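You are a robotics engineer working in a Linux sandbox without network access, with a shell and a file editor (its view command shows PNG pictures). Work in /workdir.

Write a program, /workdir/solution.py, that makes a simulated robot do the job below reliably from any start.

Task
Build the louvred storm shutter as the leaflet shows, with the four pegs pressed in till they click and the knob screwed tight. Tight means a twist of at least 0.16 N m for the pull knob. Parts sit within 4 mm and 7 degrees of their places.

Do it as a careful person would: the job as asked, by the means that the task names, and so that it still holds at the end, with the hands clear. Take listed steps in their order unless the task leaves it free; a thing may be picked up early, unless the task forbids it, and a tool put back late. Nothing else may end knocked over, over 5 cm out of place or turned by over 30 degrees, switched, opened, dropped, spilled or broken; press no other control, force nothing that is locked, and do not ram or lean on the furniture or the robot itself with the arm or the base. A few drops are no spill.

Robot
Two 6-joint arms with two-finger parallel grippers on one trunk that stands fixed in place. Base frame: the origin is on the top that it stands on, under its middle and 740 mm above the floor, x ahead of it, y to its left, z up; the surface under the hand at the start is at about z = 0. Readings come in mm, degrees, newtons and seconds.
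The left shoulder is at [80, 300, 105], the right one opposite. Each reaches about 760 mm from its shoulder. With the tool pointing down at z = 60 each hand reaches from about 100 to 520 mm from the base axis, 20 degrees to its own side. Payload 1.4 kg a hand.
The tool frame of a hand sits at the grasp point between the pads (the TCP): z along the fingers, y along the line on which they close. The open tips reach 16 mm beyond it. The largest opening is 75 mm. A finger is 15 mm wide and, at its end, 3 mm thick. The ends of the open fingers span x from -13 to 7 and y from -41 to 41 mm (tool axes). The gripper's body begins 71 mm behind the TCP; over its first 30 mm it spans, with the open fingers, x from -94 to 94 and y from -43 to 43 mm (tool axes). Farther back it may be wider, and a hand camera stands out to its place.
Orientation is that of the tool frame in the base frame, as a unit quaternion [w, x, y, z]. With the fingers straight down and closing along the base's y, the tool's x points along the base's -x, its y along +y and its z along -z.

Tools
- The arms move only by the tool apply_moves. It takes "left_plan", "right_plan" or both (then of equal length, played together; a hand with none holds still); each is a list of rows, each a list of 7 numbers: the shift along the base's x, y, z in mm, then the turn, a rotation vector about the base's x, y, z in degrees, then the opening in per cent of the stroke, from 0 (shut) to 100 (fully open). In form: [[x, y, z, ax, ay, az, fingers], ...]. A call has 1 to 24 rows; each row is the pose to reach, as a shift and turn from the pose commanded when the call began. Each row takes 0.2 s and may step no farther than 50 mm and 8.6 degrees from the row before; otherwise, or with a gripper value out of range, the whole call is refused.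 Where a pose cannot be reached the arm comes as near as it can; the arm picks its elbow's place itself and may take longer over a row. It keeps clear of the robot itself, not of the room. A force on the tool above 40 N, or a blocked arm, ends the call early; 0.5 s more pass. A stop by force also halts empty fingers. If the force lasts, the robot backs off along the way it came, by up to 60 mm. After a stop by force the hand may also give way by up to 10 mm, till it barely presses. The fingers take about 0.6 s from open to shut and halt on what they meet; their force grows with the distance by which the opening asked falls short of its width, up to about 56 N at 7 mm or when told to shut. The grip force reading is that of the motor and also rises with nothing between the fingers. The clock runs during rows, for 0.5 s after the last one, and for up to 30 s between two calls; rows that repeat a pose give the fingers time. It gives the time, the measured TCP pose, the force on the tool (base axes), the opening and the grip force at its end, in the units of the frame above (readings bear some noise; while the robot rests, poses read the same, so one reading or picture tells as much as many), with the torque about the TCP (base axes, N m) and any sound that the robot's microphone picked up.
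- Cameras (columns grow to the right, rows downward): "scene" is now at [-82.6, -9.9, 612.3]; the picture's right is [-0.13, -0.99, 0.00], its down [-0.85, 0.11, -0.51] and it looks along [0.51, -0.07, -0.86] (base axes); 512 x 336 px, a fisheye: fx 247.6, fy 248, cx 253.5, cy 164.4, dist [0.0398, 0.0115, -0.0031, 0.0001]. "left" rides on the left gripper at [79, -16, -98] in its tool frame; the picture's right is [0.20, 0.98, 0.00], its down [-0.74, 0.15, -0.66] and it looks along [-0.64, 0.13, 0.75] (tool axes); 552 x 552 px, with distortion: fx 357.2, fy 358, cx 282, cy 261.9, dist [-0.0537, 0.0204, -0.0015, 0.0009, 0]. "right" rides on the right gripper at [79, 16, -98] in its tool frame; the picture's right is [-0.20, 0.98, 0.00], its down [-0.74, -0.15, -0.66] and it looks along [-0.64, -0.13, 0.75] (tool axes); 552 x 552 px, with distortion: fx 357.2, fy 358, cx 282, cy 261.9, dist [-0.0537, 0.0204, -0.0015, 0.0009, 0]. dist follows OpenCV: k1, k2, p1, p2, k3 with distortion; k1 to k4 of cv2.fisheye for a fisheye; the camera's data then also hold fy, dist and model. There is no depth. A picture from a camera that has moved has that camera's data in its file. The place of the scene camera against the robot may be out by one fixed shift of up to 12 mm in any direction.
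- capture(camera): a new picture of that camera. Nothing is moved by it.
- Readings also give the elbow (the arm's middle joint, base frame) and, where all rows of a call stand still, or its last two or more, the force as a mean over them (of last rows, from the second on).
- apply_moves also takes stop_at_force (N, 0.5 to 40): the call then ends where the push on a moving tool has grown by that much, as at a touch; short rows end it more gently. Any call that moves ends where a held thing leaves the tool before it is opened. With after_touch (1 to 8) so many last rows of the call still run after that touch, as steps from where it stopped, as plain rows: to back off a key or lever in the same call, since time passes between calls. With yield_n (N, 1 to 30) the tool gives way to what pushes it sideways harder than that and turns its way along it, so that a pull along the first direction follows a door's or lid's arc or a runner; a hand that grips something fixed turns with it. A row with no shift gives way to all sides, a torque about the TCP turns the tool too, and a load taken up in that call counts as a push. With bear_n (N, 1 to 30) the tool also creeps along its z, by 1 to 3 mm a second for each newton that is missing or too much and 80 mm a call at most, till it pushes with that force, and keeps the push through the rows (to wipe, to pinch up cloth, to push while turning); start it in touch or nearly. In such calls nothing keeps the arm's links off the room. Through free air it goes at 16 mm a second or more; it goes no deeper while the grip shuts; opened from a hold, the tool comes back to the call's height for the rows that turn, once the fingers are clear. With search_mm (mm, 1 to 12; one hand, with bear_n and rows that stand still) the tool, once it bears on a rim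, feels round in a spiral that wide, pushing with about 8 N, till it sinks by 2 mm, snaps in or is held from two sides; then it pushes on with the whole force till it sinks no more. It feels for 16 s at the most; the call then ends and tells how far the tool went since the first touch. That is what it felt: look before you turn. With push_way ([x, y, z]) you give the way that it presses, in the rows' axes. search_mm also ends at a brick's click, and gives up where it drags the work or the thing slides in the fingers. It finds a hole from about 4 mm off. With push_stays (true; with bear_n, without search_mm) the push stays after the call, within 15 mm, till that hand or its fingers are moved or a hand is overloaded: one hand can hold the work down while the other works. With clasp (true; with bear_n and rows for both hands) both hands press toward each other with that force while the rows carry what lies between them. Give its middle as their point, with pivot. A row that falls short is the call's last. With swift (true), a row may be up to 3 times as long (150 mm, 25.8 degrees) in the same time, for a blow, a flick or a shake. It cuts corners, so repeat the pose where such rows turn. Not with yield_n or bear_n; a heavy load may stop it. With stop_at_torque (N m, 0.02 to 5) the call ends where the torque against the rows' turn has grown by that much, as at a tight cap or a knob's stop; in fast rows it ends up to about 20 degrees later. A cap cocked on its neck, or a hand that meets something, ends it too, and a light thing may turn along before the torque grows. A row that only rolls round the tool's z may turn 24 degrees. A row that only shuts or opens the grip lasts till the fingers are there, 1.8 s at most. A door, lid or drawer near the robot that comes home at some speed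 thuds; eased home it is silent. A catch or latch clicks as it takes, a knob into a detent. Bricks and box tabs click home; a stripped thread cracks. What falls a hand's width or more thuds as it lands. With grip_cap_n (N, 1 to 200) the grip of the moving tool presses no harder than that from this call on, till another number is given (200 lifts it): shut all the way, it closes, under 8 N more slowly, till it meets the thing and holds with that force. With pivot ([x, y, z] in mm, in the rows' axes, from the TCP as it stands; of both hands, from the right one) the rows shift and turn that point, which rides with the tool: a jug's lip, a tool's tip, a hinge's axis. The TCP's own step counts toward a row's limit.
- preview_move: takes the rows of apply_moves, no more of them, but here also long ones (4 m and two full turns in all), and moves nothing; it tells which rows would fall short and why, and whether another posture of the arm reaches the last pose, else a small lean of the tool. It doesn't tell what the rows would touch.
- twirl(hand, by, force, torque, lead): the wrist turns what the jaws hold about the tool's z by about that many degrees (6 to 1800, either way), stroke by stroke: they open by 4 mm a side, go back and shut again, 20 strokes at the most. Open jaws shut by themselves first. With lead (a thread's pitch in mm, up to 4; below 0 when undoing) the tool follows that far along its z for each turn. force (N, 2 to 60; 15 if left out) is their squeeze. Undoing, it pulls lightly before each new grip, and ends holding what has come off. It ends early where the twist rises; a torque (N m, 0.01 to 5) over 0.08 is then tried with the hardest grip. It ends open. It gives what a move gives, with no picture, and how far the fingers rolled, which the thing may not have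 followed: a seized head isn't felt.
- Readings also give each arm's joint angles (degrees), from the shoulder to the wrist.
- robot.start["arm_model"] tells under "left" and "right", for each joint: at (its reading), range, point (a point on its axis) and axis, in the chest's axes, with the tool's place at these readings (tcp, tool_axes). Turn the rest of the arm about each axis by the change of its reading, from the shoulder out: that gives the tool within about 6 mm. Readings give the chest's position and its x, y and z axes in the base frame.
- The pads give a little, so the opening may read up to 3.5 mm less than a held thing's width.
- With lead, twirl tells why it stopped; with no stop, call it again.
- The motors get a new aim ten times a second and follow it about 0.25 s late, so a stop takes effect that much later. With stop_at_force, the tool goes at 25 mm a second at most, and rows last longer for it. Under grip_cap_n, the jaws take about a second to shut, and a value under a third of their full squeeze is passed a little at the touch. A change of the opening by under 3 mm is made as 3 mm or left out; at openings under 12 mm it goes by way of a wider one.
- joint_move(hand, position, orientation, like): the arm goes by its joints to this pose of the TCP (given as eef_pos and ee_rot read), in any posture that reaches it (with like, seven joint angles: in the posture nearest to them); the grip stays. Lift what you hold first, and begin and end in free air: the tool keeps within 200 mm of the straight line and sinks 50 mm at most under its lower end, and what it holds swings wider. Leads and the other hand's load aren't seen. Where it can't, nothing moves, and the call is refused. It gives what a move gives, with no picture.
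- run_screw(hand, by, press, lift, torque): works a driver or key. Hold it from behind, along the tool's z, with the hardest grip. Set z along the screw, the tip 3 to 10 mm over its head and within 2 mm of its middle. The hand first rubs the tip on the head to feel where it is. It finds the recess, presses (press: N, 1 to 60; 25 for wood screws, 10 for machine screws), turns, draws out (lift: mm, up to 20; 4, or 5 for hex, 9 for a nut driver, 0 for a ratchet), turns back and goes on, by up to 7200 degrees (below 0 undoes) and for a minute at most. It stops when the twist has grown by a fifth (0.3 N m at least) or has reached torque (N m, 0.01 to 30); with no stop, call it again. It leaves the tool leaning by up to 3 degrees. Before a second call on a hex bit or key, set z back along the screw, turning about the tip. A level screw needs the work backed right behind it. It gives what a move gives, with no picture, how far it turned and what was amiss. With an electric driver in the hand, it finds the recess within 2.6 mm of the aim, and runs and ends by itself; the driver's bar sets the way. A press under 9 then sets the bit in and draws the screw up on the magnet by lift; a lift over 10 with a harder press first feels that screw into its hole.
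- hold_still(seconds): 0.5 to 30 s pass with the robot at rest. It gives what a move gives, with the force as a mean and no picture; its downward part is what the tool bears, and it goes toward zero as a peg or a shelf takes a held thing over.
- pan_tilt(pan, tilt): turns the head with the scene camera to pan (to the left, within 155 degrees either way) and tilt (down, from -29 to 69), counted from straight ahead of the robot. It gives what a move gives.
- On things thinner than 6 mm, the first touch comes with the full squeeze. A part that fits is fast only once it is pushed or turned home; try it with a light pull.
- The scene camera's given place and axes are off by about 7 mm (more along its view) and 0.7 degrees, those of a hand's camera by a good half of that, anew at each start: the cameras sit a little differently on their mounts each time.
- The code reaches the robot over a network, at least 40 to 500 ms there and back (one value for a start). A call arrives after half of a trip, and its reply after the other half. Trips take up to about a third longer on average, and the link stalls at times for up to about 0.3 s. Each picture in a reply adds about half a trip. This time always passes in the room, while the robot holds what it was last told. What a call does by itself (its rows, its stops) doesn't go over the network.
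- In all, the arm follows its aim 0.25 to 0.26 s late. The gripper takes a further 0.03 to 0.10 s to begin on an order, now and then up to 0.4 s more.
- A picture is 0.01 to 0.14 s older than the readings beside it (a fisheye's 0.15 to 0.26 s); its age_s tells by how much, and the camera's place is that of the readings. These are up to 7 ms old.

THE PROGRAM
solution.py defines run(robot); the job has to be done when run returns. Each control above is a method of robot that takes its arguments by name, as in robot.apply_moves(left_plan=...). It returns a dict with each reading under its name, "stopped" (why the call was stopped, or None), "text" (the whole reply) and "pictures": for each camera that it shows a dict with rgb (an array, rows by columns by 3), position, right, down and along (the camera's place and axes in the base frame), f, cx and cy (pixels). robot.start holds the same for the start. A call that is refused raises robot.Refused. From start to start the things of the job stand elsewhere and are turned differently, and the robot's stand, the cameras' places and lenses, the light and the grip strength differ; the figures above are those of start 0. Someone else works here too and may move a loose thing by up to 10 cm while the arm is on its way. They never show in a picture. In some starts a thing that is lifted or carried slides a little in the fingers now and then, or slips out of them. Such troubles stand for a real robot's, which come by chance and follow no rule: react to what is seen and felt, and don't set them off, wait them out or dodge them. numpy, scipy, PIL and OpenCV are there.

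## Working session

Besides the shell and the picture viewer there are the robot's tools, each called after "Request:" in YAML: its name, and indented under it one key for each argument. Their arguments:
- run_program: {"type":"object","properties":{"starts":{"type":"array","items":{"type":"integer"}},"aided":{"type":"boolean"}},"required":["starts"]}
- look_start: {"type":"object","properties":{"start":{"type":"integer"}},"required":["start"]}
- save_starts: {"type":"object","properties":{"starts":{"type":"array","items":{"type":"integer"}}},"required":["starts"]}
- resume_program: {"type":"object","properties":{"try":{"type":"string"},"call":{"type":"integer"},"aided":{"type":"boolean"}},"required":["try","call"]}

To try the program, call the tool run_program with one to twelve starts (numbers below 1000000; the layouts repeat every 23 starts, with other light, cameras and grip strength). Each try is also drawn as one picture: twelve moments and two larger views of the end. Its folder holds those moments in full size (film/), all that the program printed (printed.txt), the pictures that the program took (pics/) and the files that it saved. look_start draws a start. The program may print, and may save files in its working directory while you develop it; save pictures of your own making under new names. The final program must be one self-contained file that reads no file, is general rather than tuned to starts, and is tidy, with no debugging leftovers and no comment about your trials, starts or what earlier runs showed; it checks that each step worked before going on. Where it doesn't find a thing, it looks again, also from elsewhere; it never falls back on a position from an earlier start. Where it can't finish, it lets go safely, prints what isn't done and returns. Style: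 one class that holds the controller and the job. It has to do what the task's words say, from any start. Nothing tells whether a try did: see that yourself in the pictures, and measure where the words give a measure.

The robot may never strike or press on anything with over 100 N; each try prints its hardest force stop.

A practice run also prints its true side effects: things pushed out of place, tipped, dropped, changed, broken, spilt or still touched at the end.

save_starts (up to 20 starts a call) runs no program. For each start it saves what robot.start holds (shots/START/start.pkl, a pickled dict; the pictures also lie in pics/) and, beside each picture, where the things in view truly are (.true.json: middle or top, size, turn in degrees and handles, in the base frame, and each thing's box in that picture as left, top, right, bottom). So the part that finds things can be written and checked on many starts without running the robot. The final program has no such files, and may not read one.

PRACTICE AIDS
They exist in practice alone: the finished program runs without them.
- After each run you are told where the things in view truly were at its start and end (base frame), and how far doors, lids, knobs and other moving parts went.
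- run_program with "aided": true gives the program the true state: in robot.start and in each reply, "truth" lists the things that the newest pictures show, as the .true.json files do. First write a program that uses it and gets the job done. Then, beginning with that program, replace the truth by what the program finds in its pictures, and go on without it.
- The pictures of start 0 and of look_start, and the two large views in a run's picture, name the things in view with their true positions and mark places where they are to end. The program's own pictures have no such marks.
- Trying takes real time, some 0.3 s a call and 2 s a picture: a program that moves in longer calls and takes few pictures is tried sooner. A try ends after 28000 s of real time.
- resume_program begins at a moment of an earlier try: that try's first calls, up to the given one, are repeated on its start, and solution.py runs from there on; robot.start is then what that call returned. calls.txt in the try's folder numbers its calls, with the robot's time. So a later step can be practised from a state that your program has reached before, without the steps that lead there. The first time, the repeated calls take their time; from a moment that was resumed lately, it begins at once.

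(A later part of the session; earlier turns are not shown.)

```bash
cd /workdir; ls runs | tail -15; ls runs/058_start150 | head -50; tail -30 runs/058_start150/calls.txt; tail -30 runs/058_start150/printed.txt
```

```text
055_start137
056_start136
057_start136
058_start142
058_start143
058_start144
058_start145
058_start146
058_start148
058_start150
058_start151
058_start152
058_start153
058_start154
058_start155
calls.txt
ck_1002_peg4.bin
ck_106_slat3.bin
ck_165_slat4.bin
ck_223_slat5.bin
ck_280_slat6.bin
ck_340_slat7.bin
ck_36_slat1.bin
ck_412_coverstrip1.bin
ck_453_coverstrip2.bin
ck_495_peg1.bin
ck_514_peg1.bin
ck_659_peg2.bin
ck_73_slat2.bin
ck_810_peg3.bin
ck_882_peg3.bin
d001.jpg
d002.jpg
d003.jpg
d004.jpg
d005.jpg
d006.jpg
d007.jpg
d008.jpg
d009.jpg
d010.jpg
d011.jpg
d012.jpg
d013.jpg
d014.jpg
d015.jpg
d016.jpg
d017.jpg
d018.jpg
d019.jpg
d020.jpg
d021.jpg
d022.jpg
d023.jpg
d024.jpg
d025.jpg
d026.jpg
d027.jpg
d028.jpg
d029.jpg
d030.jpg
d031.jpg
d032.jpg
d033.jpg
d034.jpg
985 1456.7 s apply_moves
986 1456.9 s capture
987 1457.7 s capture
988 1460.3 s apply_moves
989 1461.4 s apply_moves
990 1462.5 s apply_moves
991 1463.6 s apply_moves
992 1465.1 s apply_moves
993 1466.8 s apply_moves
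994 1468.1 s apply_moves
995 1469.4 s apply_moves
996 1470.7 s apply_moves
997 1472.0 s apply_moves
998 1473.3 s apply_moves
999 1474.8 s apply_moves
1000 1476.3 s apply_moves
1001 1478.5 s apply_moves
1002 1478.7 s capture
1003 1479.4 s preview_move
1004 1484.8 s apply_moves
1005 1485.0 s capture
1006 1485.6 s preview_move
1007 1490.5 s apply_moves
1008 1493.8 s apply_moves
1009 1494.1 s preview_move
1010 1499.6 s apply_moves
1011 1503.3 s apply_moves
1012 1504.6 s pan_tilt
1013 1505.8 s hold_still
1014 1506.0 s capture
```

```bash
cd /workdir/dev; cat p7_job.py; cat dbg.py
```

```text
    # ------------------------------------------------------------ planning how a part gets to its seat

    def tools_at(self, place, grasp):
        """The tool poses for a grasp at a place; a round part is only ever held with level jaws."""
        if not place.kind.round:
            return place.poses @ grasp.pose
        tools = combined(place.poses, fan(Z, [0] if grasp in place.kind.grasps else [0, -5, 5]), grasp.pose)
        return tools[np.abs(tools[:, 2, 1]) < 0.13]

    def best_tool(self, arm, room, place, grasp):
        """The easiest tool pose for a grasp at a place: (effort, pose)."""
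        tools, best = self.tools_at(place, grasp), (math.inf, None)
        awkward = self.ease(arm, tools)
        for n in np.argsort(awkward):
            if awkward[n] >= best[0]:
                break
            T = tools[n]
            if isinstance(place, Seat):
                effort = self.effort(arm, room, T, [place.away(T)], grasp.width + 6)
            else:
                effort = self.effort(arm, room, T, [place.away(T), -55 * T[:3, 2]], grasp.opening)
            best = min(best, (effort, T), key=lambda option: option[0])
        return best

    def tool_for(self, arm, part, place, grasp):
        T = self.best_tool(arm, self.room(arm, [part]), place, grasp)[1]
        if T is None:
            raise Setback(f"the {arm.hand} hand has no room at the {part.shape.name}")
        return T

    def free_places(self, part, count, drop=1):
        """Places picked at random where the part can be let go just over the bench, well apart from everything."""
        kind, places = part.shape, []
        room = Room(None, [thing for thing in self.things if thing is not part])
        outline = kind.points[::1 + len(kind.points) // 40]
        turned = kind is STRIP or kind is KNOB and part.pose[2, 2] < -0.5
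        for _ in range(15 * count):
            row, column = self.random.integers([100, 0], [330, MAP.shape[1]])
            rest = kind.rests[self.random.integers(2) if turned else 0]
            pose = shift(MAP[row, column] + drop * Z) @ turn(Z * self.random.uniform(0, 360)) @ rest
            reach = min(length(pose[:3, 3] - arm_base(hand)) for hand in HANDS)
            if (250 < reach < 480 and length(pose[:3, 3]) > 200 and apply(pose, outline)[:, 0].max() < 620
                    and self.bench[row, np.clip(column + np.array([-90, 90]), 0, MAP.shape[1] - 1)].all()
                    and room.distances(apply(pose, outline)).min() > 35):
                places.append(Place(kind, pose))
                if len(places) == count:
                    break
        return places

    def meeting(self, kind, giver, given, taker, taken):
        """How one hand can offer its part to the other: (effort, the giver's tool pose, the taker's grasp)."""
        random, options = np.random.default_rng(1), []
        offers = random_turns(3000, random)
        offers[:, :3, 3] = random.uniform([200, -130, 140], [400, 130, 220], (3000, 3))
        slack = np.minimum(*(joint_room(giver.joints(offers @ shift(-back * Z), rough=True)) for back in (0, 50)))
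        offers, slack = offers[slack > 10], slack[slack > 10]
        fingers = tool_balls(giver.hand, given.opening, given.pose)
        for pose in kind.turns @ taken.pose:
            if between(fingers, tool_balls(taker.hand, taken.opening + 6, pose)) > 22:
                tools = offers @ inverse(given.pose) @ pose
                both = np.minimum.reduce([slack] + [joint_room(taker.joints(tools @ shift(-back * Z), rough=True))
                                                    for back in (0, 60)])
                options += [(20 / both[n], offers[n], tools[n], pose) for n in np.flatnonzero(both > 10)]
        rooms = [self.room(arm, self.loose(kind)) for arm in (giver, taker)]
        for effort, offer, tool, pose in sorted(options, key=lambda option: option[0])[:40]:
            giving, taking = giver.joints(offer, rough=True), taker.joints(tool, rough=True)
            if (rooms[0].clearance(giving, given.width, (kind, inverse(given.pose))) > 35
                    and rooms[1].clearance(taking, taken.opening) > 35
                    and between(giver.balls(giving, given.opening), taker.balls(taking, taken.opening + 6)) > 20):
                return effort, offer, Grasp(pose, taken.width, taken.cost, taken.final)
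        return math.inf, None, None

    def plan(self, part, seat, relays, drop):
        """The cheapest chain of holds (arm, grasp) and places from where the part is to its seat: (cost, chain)."""
        kind = part.shape
        holder = next((arm for arm in self.arms if arm.load is part), None)
        places = [Place(kind, part.pose), seat, *self.free_places(part, relays, drop)]
        holds = [(holder, Grasp(inverse(holder.hold), holder.grasp.width, 0, holder.grasp.final))] if holder else []
        holds += itertools.product(self.arms, kind.grasps)
        nodes, rooms = places + holds, {arm: self.room(arm, [part]) for arm in self.arms}
        poses, spots = np.array([place.poses for place in places]), np.array([place.pose[:3, 3] for place in places])
        detours = (cdist(spots, spots[:2]).sum(1) - length(spots[1] - spots[0])) / 500
        costs = np.full((len(nodes), len(nodes)), np.inf)
        for n, (arm, grasp) in enumerate(holds, len(places)):
            tools = poses @ grasp.pose
            usable = (tools[..., 2, 2] < 0) & ((np.abs(tools[..., 2, 1]) < 0.13) | (not kind.round))
            awkward = np.full(usable.shape, np.inf)
            awkward[usable] = self.ease(arm, tools[usable])
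            costs[:len(places), n] = awkward.min(1) + grasp.cost
            costs[n, :len(places)] = awkward.min(1) + detours + 3
            costs[n, 1] = awkward[1].min() if grasp.final else np.inf
            for m, (taker, taken) in enumerate(holds, len(places)):
                if taker is not arm and not kind.round:
                    costs[n, m] = 5 + taken.cost + 6 * (kind is STRIP and taken.final)
        if holder:
            costs[0], costs[:, len(places)] = np.inf, np.inf
            costs[0, len(places)] = 0.01

        def checked_cost(a, b):
            if min(a, b) >= len(places):
                return costs[a, b] + self.meeting(kind, *nodes[a], *nodes[b])[0]
            if a == 0 and holder:
                return costs[a, b]
            place, (arm, grasp) = nodes[min(a, b)], nodes[max(a, b)]
            effort = self.best_tool(arm, rooms[arm], place, grasp)[0]
            return effort + (grasp.cost if a < b else 0 if place is seat else detours[b] + 3)

        path = cheapest_path(costs, checked_cost, 500)
        if path is None:
            return math.inf, []
        return sum(costs[edge] for edge in zip(path, path[1:])), [nodes[n] for n in path]

    def best_plan(self, parts, seat):
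        """The part that gets to the seat most easily, and its chain; places on the bench are tried if need be."""
        options = []
        for relays, drop in ((0, 1), (120, 1), (400, 1), (400, 8), (400, 15)):
            options += [(*self.plan(part, seat, relays, drop), part) for part in parts]
            cost, chain, part = min(options, key=lambda option: option[0])
            if cost < (math.inf if relays else 12 if seat.kind is SLAT else 7):
                return part, chain
        for part in parts:
            part.sure = False
        if seat.kind.round and parts[0] in self.loose(seat.kind):
            self.nudge(parts[self.random.integers(len(parts))])
        if len(self.all_of(seat.kind)) < seat.kind.count:
            self.lost.add(seat.kind)
        raise Setback(f"no hand can bring a {seat.kind.name} to its seat")

    # ------------------------------------------------------------ taking, passing on and putting down

    def close_on(self, arm, part, grasp):
        """Shuts the fingers on the part, which comes to lie square between the pads."""
        self.grip(arm, 0)
        if not grasp.width - 4.5 < arm.width < grasp.width + 3:
            print('  closed to', arm.width)
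            self.grip(arm, grasp.opening)
            part.sure = False
            raise Setback(f"the {arm.hand} hand missed the {part.shape.name}")
        hold = inverse(arm.pose()) @ part.pose
        hold = max(hold @ part.shape.turns, key=lambda T: np.trace(T[:3, :3] @ grasp.pose[:3, :3]))
        across = hold[:3, :3] @ grasp.pose[:3, 1].round()
        if arm.width < np.ptp(part.shape.corners @ grasp.pose[:3, 1].round()) + 0.8:
            hold = shift(PAD) @ turn(np.degrees(cross(across, Y))) @ shift(-PAD) @ hold
        hold[1, 3] = inverse(grasp.pose)[1, 3]
        arm.load, arm.hold, arm.grasp = part, hold, grasp
        arm.carry()

    def let_go(self, arm, opening):
        arm.load = None
        self.grip(arm, opening)

    def reach_for(self, arm, part, T, together=False):
        """Brings the open fingers round the part; their pose T follows it as it is seen from ever nearer."""
        self.travel(arm, arm.joints(T @ shift(-60 * Z)), together)
        for mm, standoff, pace in ((3, 25, 0.6), (1, 0, 0.3)):
            before, picture = part.pose, self.photograph(arm)
            seen = self.measure(arm, picture, part, part.doubt(mm), 0.7 if together else 0.55)
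            if seen and standoff and self.fussy and part.shape is STRIP and seen.ends < 0.35 and seen.amiss > 12:
                seen = None
            if together and not part.sure:
                raise Setback(f"neither hand's camera makes out the {part.shape.name}")
            if not (seen or together or part.shape.round and not standoff):
                if not self.spot_again(arm, picture, part):
                    arm.barred.append(arm.joints(T))
                raise Setback(f"the {part.shape.name} is not where it was")
            step = gap(before, part.pose) * ([1, 1, 1, 0, 0, 1] if part.shape.round else 1)
            T = nudged(before, step) @ inverse(before) @ T
            self.glide(arm, T @ shift(-standoff * Z), pace)
        if length(gap(arm.pose(), T)[:3]) < 12:
            self.settle(arm, T, 1.0)
        if length(gap(arm.pose(), T)[:3]) > 5:
            arm.barred.append(arm.q)
            part.sure = False
            raise Setback(f"something is in the way of the {arm.hand} hand")

    def pick(self, arm, part, grasp):
        place = Place(part.shape, part.pose)
        part.pose, arm.opening = place.pose, grasp.opening
        self.haunts.append((part.shape, part.pose[:3, 3]))
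        if part.shape.round and sum(length(spot - part.pose[:3, 3]) < 15 for _, spot in self.haunts) % 4 == 0:
            self.nudge(part)
            raise Setback(f"the {part.shape.name} cannot be taken where it lies")
        self.reach_for(arm, part, self.tool_for(arm, part, place, grasp))
        self.close_on(arm, part, grasp)
        self.rise(arm, place.away(arm.pose()))
        self.see_load(arm, self.photograph(arm))

    def put_down(self, arm, place):
        part, grasp = arm.load, Grasp(inverse(arm.hold), arm.grasp.width)
        T = self.tool_for(arm, part, place, grasp)
        goal = T @ arm.hold
        self.travel(arm, arm.joints(shift(0.7 * place.away(T)) @ T))
        self.see_load(arm, self.photograph(arm))
        T = goal @ inverse(arm.hold)
        T[2, 3] -= min(apply(T, TIP_CORNERS)[:, 2].min(), 0) + 1
        self.glide(arm, T, 0.25, free=False)
        self.let_go(arm, grasp.opening)
        part.pose, part.sure = shift(-Z * part.lowest()) @ part.pose, False
        self.glide(arm, arm.pose() @ shift(-55 * Z), 0.5)
        self.measure(arm, self.photograph(arm), part, part.doubt(3), 0.7)
        part.ground()

    def set_aside(self, arm):
        """Lets go of the load just over a free spot of the bench, as near to lying as the hand can hold it."""
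        part, room, poses = arm.load, self.room(arm), random_turns(6000, self.random)
        poses[:, :3, 3] = self.random.choice([place.pose[:3, 3] for place in self.free_places(part, 60)], len(poses))
        poses[:, 2, 3] = 4 - (poses[:, 2, :3] @ part.shape.corners.T).min(1)
        tools = poses @ inverse(arm.hold)
        for T in tools[np.argsort(poses[:, 2, 3] + self.ease(arm, tools))[:200]]:
            if (self.effort(arm, room, T, [60 * Z], arm.grasp.opening) < 5
                    and room.clearance(arm.joints(T), arm.width, arm.cargo()) > 2):
                self.travel(arm, arm.joints(shift(60 * Z) @ T))
                self.glide(arm, T, free=False)
                self.let_go(arm, arm.grasp.opening)
                self.lose(part)
                self.rise(arm, 60 * Z)
                return
        raise Setback(f"the {arm.hand} hand finds no place for the {part.shape.name}")

    def nudge(self, part):
        """Pushes a small part that no hand can take a little way, with shut fingertips, to where there is more room."""
        spot, options = part.pose[:3, 3] * [1, 1, 0], []
        tips = combined(fan(Z, range(0, 360, 30)), fan(Y, (0, -15, -30, -45)), DOWN, fan(Z, range(0, 360, 45)),
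                        shift(-15 * Z))
        tips[:, 2, 3] = 2 - (tips[:, 2, :3] @ TIP_CORNERS.T).min(1)
        for arm, way in itertools.product(self.arms, fan(Z, range(0, 360, 30))[:, :3, 0]):
            behind = 12 + np.argmax(Room(None, [part]).distances(spot + 6 * Z - np.outer(range(12, 70), way)) > 11)
            space = self.room(arm, [part]).distances(spot + 10 * Z + np.outer([30, 60, 90], way)).min()
            tools = shift(spot - behind * way) @ tips
            gain = way @ unit(np.clip(spot, [330, -450, 0], [331, 450, 0]) - spot + 0.1)
            costs = self.ease(arm, tools) - 2 * np.abs(tools[:, :3, 1] @ way) + 150 / max(space, 1) - 4 * gain
            options += [(costs[n], arm, tools[n], (behind + 45) * way) for n in np.argsort(costs)[:60]
                        if costs[n] < 20 and gain > -0.2]
        for _, arm, T, push in sorted(options, key=lambda option: option[0]):
            if (self.effort(arm, self.room(arm), T, [50 * Z], 0) < 15
                    and self.effort(arm, self.room(arm, [part]), shift(push) @ T, [50 * Z, -push / 2], 0) < 15):
                arm.opening = 30
                self.travel(arm, arm.joints(shift(50 * Z) @ T))
                self.measure(arm, self.photograph(arm), part, part.doubt(3))
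                arm.opening, T = 0, shift(part.pose[:3, 3] * [1, 1, 0] - spot) @ T
                for goal in (shift(25 * Z) @ T, T, shift(push) @ T, shift(push + 50 * Z) @ T):
                    self.glide(arm, goal, 0.15, free=False)
                part.pose = shift(45 * unit(push)) @ part.pose
                self.lose(part)
                return

    def hand_over(self, giver, taken):
        taker, part = self.other(giver), giver.load
        given = Grasp(inverse(giver.hold), giver.grasp.width)
        _, offer, taken = self.meeting(part.shape, giver, given, taker, taken)
        if offer is None:
            raise Setback("the hands cannot meet")
        self.travel(giver, giver.joints(offer))
        self.grip(giver, 0)
        part.sure = self.see_load(giver, self.photograph(giver)) or not self.fussy
        taker.opening = taken.opening + 6
        self.reach_for(taker, part, part.pose @ taken.pose, together=True)
        self.close_on(taker, part, taken)
        self.let_go(giver, given.opening + 2)
        self.glide(giver, giver.pose() @ shift(-50 * Z), 0.6)
        self.see_load(taker, self.photograph(taker))

    def candidates(self, kind):
        """Loose parts of a kind that a hand's camera has seen closely; it looks for one if there is none."""
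        for look in range(kind.count + 7):
            if kind is SLAT and not self.slots:
                racks = self.all_of(RACK)
                self.look_at(racks[0].pose[:3, 3] + 40 * Z, 280, racks[0]) if racks else self.survey()
                continue
            parts = [part for part in self.loose(kind) if self.on_frame(part.pose[:3, 3])] or self.loose(kind)
            parts = sorted(parts, key=lambda part: (part.lowest() > 3, part.pose[1, 3]))[:1 if kind is SLAT else None]
            unsure = [part for part in parts if not part.sure or part.shaky and self.attempt % 5 and look < 4]
            if not parts or kind in self.lost:
                self.lost.discard(kind)
                self.seek(kind)
            elif unsure:
                unsure[0].sure = unsure[0].shaky = False
                self.look_at(unsure[0].pose[:3, 3], 200 if kind.round else 290, unsure[0])
                if unsure[0] in self.things and not unsure[0].sure:
                    self.forget(unsure[0])
            else:
                return parts
        raise Setback(f"no {kind.name} is to be made out")

    def fetch(self, seat):
        """Gets a part for the seat into a hand that can put it there: (arm, the part's pose on letting go)."""
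        for _ in range(8):
            holder = next((arm for arm in self.arms if arm.load), None)
            part, chain = self.best_plan([holder.load] if holder else self.candidates(seat.kind), seat)
            if not holder:
                self.pick(chain[1][0], part, chain[1][1])
            elif chain[2] is seat:
                return holder, self.tool_for(holder, part, seat, chain[1][1]) @ holder.hold
            elif isinstance(chain[2], Place):
                self.put_down(holder, chain[2])
            else:
                self.hand_over(holder, chain[2][1])
        raise Setback(f"the {seat.kind.name} does not come to hand as it should")


# ======== development only
import pickle, time, traceback, os
np.set_printoptions(precision=2, suppress=True, linewidth=170)
_print = print; LOG = []
def print(*a): LOG.append(' '.join(map(str, a)).replace('Setback:', 'SETBACK'))
import io, base64, zlib
class Counted:
    def __init__(s, robot, n=0): s.robot, s.calls, s.start, s.Refused = robot, n, robot.start, robot.Refused
    def __getattr__(s, name):
        f = getattr(s.robot, name)
        def call(**k): s.calls += 1; return f(**k)
        return call
def statics():
    d = {}
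    for k, v in globals().items():
        if isinstance(v, Shape) or k in ('Arm', 'Thing', 'Seat', 'Place', 'Grasp'): d[k] = v
    return d
def dump(state):
    ids = {id(v): k for k, v in statics().items()}
    def conv(o):
        if id(o) in ids: return ('static', ids[id(o)])
        if isinstance(o, (Arm, Thing, Place, Grasp)):
            if id(o) not in seen: seen[id(o)] = len(objs); objs.append(None); objs[seen[id(o)]] = (type(o).__name__, conv(o.__dict__))
            return ('obj', seen[id(o)])
        if isinstance(o, dict): return ('dict', [(conv(k), conv(v)) for k, v in o.items()])
        if isinstance(o, (list, tuple, set)): return (type(o).__name__, [conv(v) for v in o])
        return ('raw', o)
    seen, objs = {}, []; top = conv(state)
    return zlib.compress(pickle.dumps((top, objs)))
def undump(blob):
    top, objs = pickle.loads(zlib.decompress(blob)); S = statics(); made = [object.__new__(S[k]) for k, _ in objs]
    def conv(o):
        k, v = o
        return {'static': lambda: S[v], 'obj': lambda: made[v], 'dict': lambda: {conv(a): conv(b) for a, b in v}, 'raw': lambda: v,
                'list': lambda: [conv(a) for a in v], 'tuple': lambda: tuple(conv(a) for a in v), 'set': lambda: {conv(a) for a in v}}[k]()
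    for m, (_, d) in zip(made, objs): m.__dict__.update(conv(d))
    return conv(top)
CK = None
class Dev(ShutterBuilder):
    def checkpoint(s, name):
        if not hasattr(s.robot, 'calls'): return
        state = {k: v for k, v in s.__dict__.items() if k not in ('robot', 'guard', 'grippers', 'outlooks', 'pic', 'last', 'seen')}
        open(f'ck_{s.robot.calls}_{name.replace(" ", "")}.bin', 'wb').write(dump(state))
    def fill(s, seat):
        s.checkpoint(seat.name); print(seat.name, f't{s.t:.0f} call{s.robot.calls}'); super().fill(seat)
    def prepare(s):
        if not CK: super().prepare()
    def restore(s):
        s.__dict__.update(undump(base64.b64decode(CK))); s.robot.calls = CK_CALL; [x.__dict__.setdefault('real', x.sure) for x in s.things + s.mirages]; [x.__dict__.setdefault('trail', []) for x in s.arms]; [setattr(x, 'done', x.part is not None) for x in s.seats if not hasattr(x, 'done')]; s.balances = {k: v for k, v in s.balances.items() if len(v) == 3}
        for n, x in enumerate(s.seats):
            if not hasattr(x, 'beneath'): x.beneath = s.seats[:7] if x.kind is STRIP else [s.seats[7 + (n - 9) // 2]] if x.kind is PEG else ()
    n = 0; t = 0; truth = {}; store = []; texts = []; moves = []
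    def take_readings(s, reply):
        s.t = reply['t']; s.last = reply; s.texts.append(reply['text'])
        return super().take_readings(reply)
    def photograph(s, arm):
        s.flush()
        data = s.robot.capture(camera=arm.hand)
        s.seen = data.get('truth', [])
        data = data['pictures'][arm.hand]
        p = Picture(data, arm.pose() @ arm.mount, s.balances.get(arm.hand)); s.balances[arm.hand] = p.balance
        s.n += 1; p.fits = []; p.tag = f'{s.n} {arm.hand[0]} t{s.t:.0f}'; s.pic = p
        s.store.append(dict(n=s.n, hand=arm.hand, data=data, pose=p.pose, balance=p.balance, width=arm.width, tool=arm.pose(), q=arm.q, meas=[]))
        return p
    def play(s, arm, aims, **o):
        q0 = arm.q
        try: return super().play(arm, aims, **o)
        finally:
            extra = [l for l in s.last['text'].split('\n') if not l.startswith(('t:', 'left_', 'right_', 'chest', 'head')) and 'joints allow' not in l and 'stops so far' not in l]
            s.moves.append(f"t{s.t:.1f} {arm.hand[0]} rows{len(aims)} q{arm.q.round(1)} lead{(aims[-1] - arm.q).round(1)} p{arm.pose()[:3, 3].round(1)} F{s.last[arm.hand + '_wrist_force']} w{arm.width} {' '.join(extra)}")
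            if extra: print('   TEXT', s.t, extra)
    def flush(s):
        p = getattr(s, 'pic', None)
        if p is None: return
        im = np.clip(p.rgb[..., ::-1] * 1.2, 0, 255).astype(np.uint8).copy()
        for f in p.fits:
            if hasattr(f, 'marks'):
                for x, g in zip(f.marks[0], f.marks[2]):
                    cv2.circle(im, tuple(np.round(np.clip(x, -999, 999) * 8).astype(int).tolist()), 8, (0, 255, 0) if g else (0, 0, 255), -1, cv2.LINE_AA, 3)
        if not p.fisheye: im = im[::-1, ::-1].copy()
        cv2.putText(im, p.tag, (5, 24), 0, .9, (0, 255, 255), 2)
        cv2.imwrite(f'd{s.n:03d}.jpg', im); s.pic = None
    def measure(s, arm, picture, thing, doubt, *aa, **kw):
        g = thing.pose.copy(); c0 = picture.pose.copy(); t0 = time.process_time(); real = picture.fit; fits = []
        def spy(*a, **k): fits.append(real(*a, **k)); return fits[-1]
        picture.fit = spy; f = super().measure(arm, picture, thing, doubt, *aa, **kw); del picture.fit
        b = f or max(fits, key=Fit.worth); picture.fits.append(b); name = name_of(thing.shape)
        s.store[-1]['meas'].append(dict(name=name, guess=g, doubt=doubt, cam=c0, fit=b.pose, ok=f is not None, count=b.count, share=b.share))
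        print(f'   #{s.n} {arm.hand[0]} {name}{"*" if thing is arm.load else ""} {"ok" if f else "NO"} n{b.count} {b.share:.2f}/{b.ends:.1f} x{len(fits)} d', gap(g, b.pose).round(1), f'{time.process_time() - t0:.1f}s')
        return f
    def settle(s, arm, goal, *a, **k):
        t = s.t; e = gap(arm.pose(), goal); ok = super().settle(arm, goal, *a, **k)
        if VERBOSE: print(f'   settle {arm.hand[0]} {ok} {s.t - t:.0f}s', e.round(1), '->', gap(arm.pose(), goal).round(1))
        return ok
    def route(s, arm, goal, room, *a):
        t0 = time.process_time(); p = super().route(arm, goal, room, *a)
        if VERBOSE or p is None: print(f'   route {arm.hand[0]} t{s.t:.0f}', goal.round(), None if p is None else len(p), f'{time.process_time() - t0:.1f}s')
        return p
    def find_swivel(s, arm, picture):
        h = arm.hold; super().find_swivel(arm, picture)
        if h is not arm.hold: print('  SWIVEL', gap(h, arm.hold).round())
    def balks(s, arm, path, opening, **k):
        r = super().balks(arm, path, opening, **k); s.nb = getattr(s, 'nb', 0) + 1
        if r.any(): print('   balks', arm.hand[0], r.astype(int), np.round(path[-1]))
        return r
    def overview(s):
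        s.flush(); p = super().overview(); s.n += 1; p.fits = []; p.tag = f'{s.n} scene t{s.t:.0f}'; s.pic = p
        return p
    def survey(s):
        super().survey()
        print('  survey', [(name_of(t.shape), t.pose[:2, 3].round().tolist()) for t in s.things if t.shape in (FRAME, STRIP, PEG, KNOB, RACK, BLOCK, REST, LEAFLET)])
    def best_plan(s, parts, seat):
        t0 = time.process_time(); part, chain = super().best_plan(parts, seat)
        gs = seat.kind.grasps
        print('  plan', '>'.join('@' + str(c.pose[:2, 3].round()) if isinstance(c, Place) else c[0].hand[0].upper() + str(gs.index(c[1]) if c[1] in gs else 'h') for c in chain), f't{s.t:.0f} {time.process_time() - t0:.1f}s')
        return part, chain
    def forget(s, part):
        print('  forget', part.shape.name, part.pose[:3, 3].round()); super().forget(part)
    def look_at(s, point, distance, target=None):
        print('  look_at', point.round(), target and target.shape.name); super().look_at(point, distance, target)
def name_of(shape): return getattr(shape, 'name', '?')
VERBOSE = False
def run(robot):
    if CK and 'left_joint angles' not in robot.start: robot.start = robot.hold_still(seconds=0.5)
    d = Dev(Counted(robot))
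    if CK: d.restore()
    try: d.build()
    except Exception: print(traceback.format_exc()[-500:])
    d.flush(); print('END t', d.t); open('log.txt', 'w').write('\n'.join(LOG) + '\n'); _print('\n'.join(l for l in LOG if not l.startswith('  '))[-36:])
    open('moves.txt', 'w').write('\n'.join(d.moves)); open('texts.txt', 'w').write('\n\n'.join(d.texts))
    pickle.dump(d.store, open('store.pkl', 'wb'))
```

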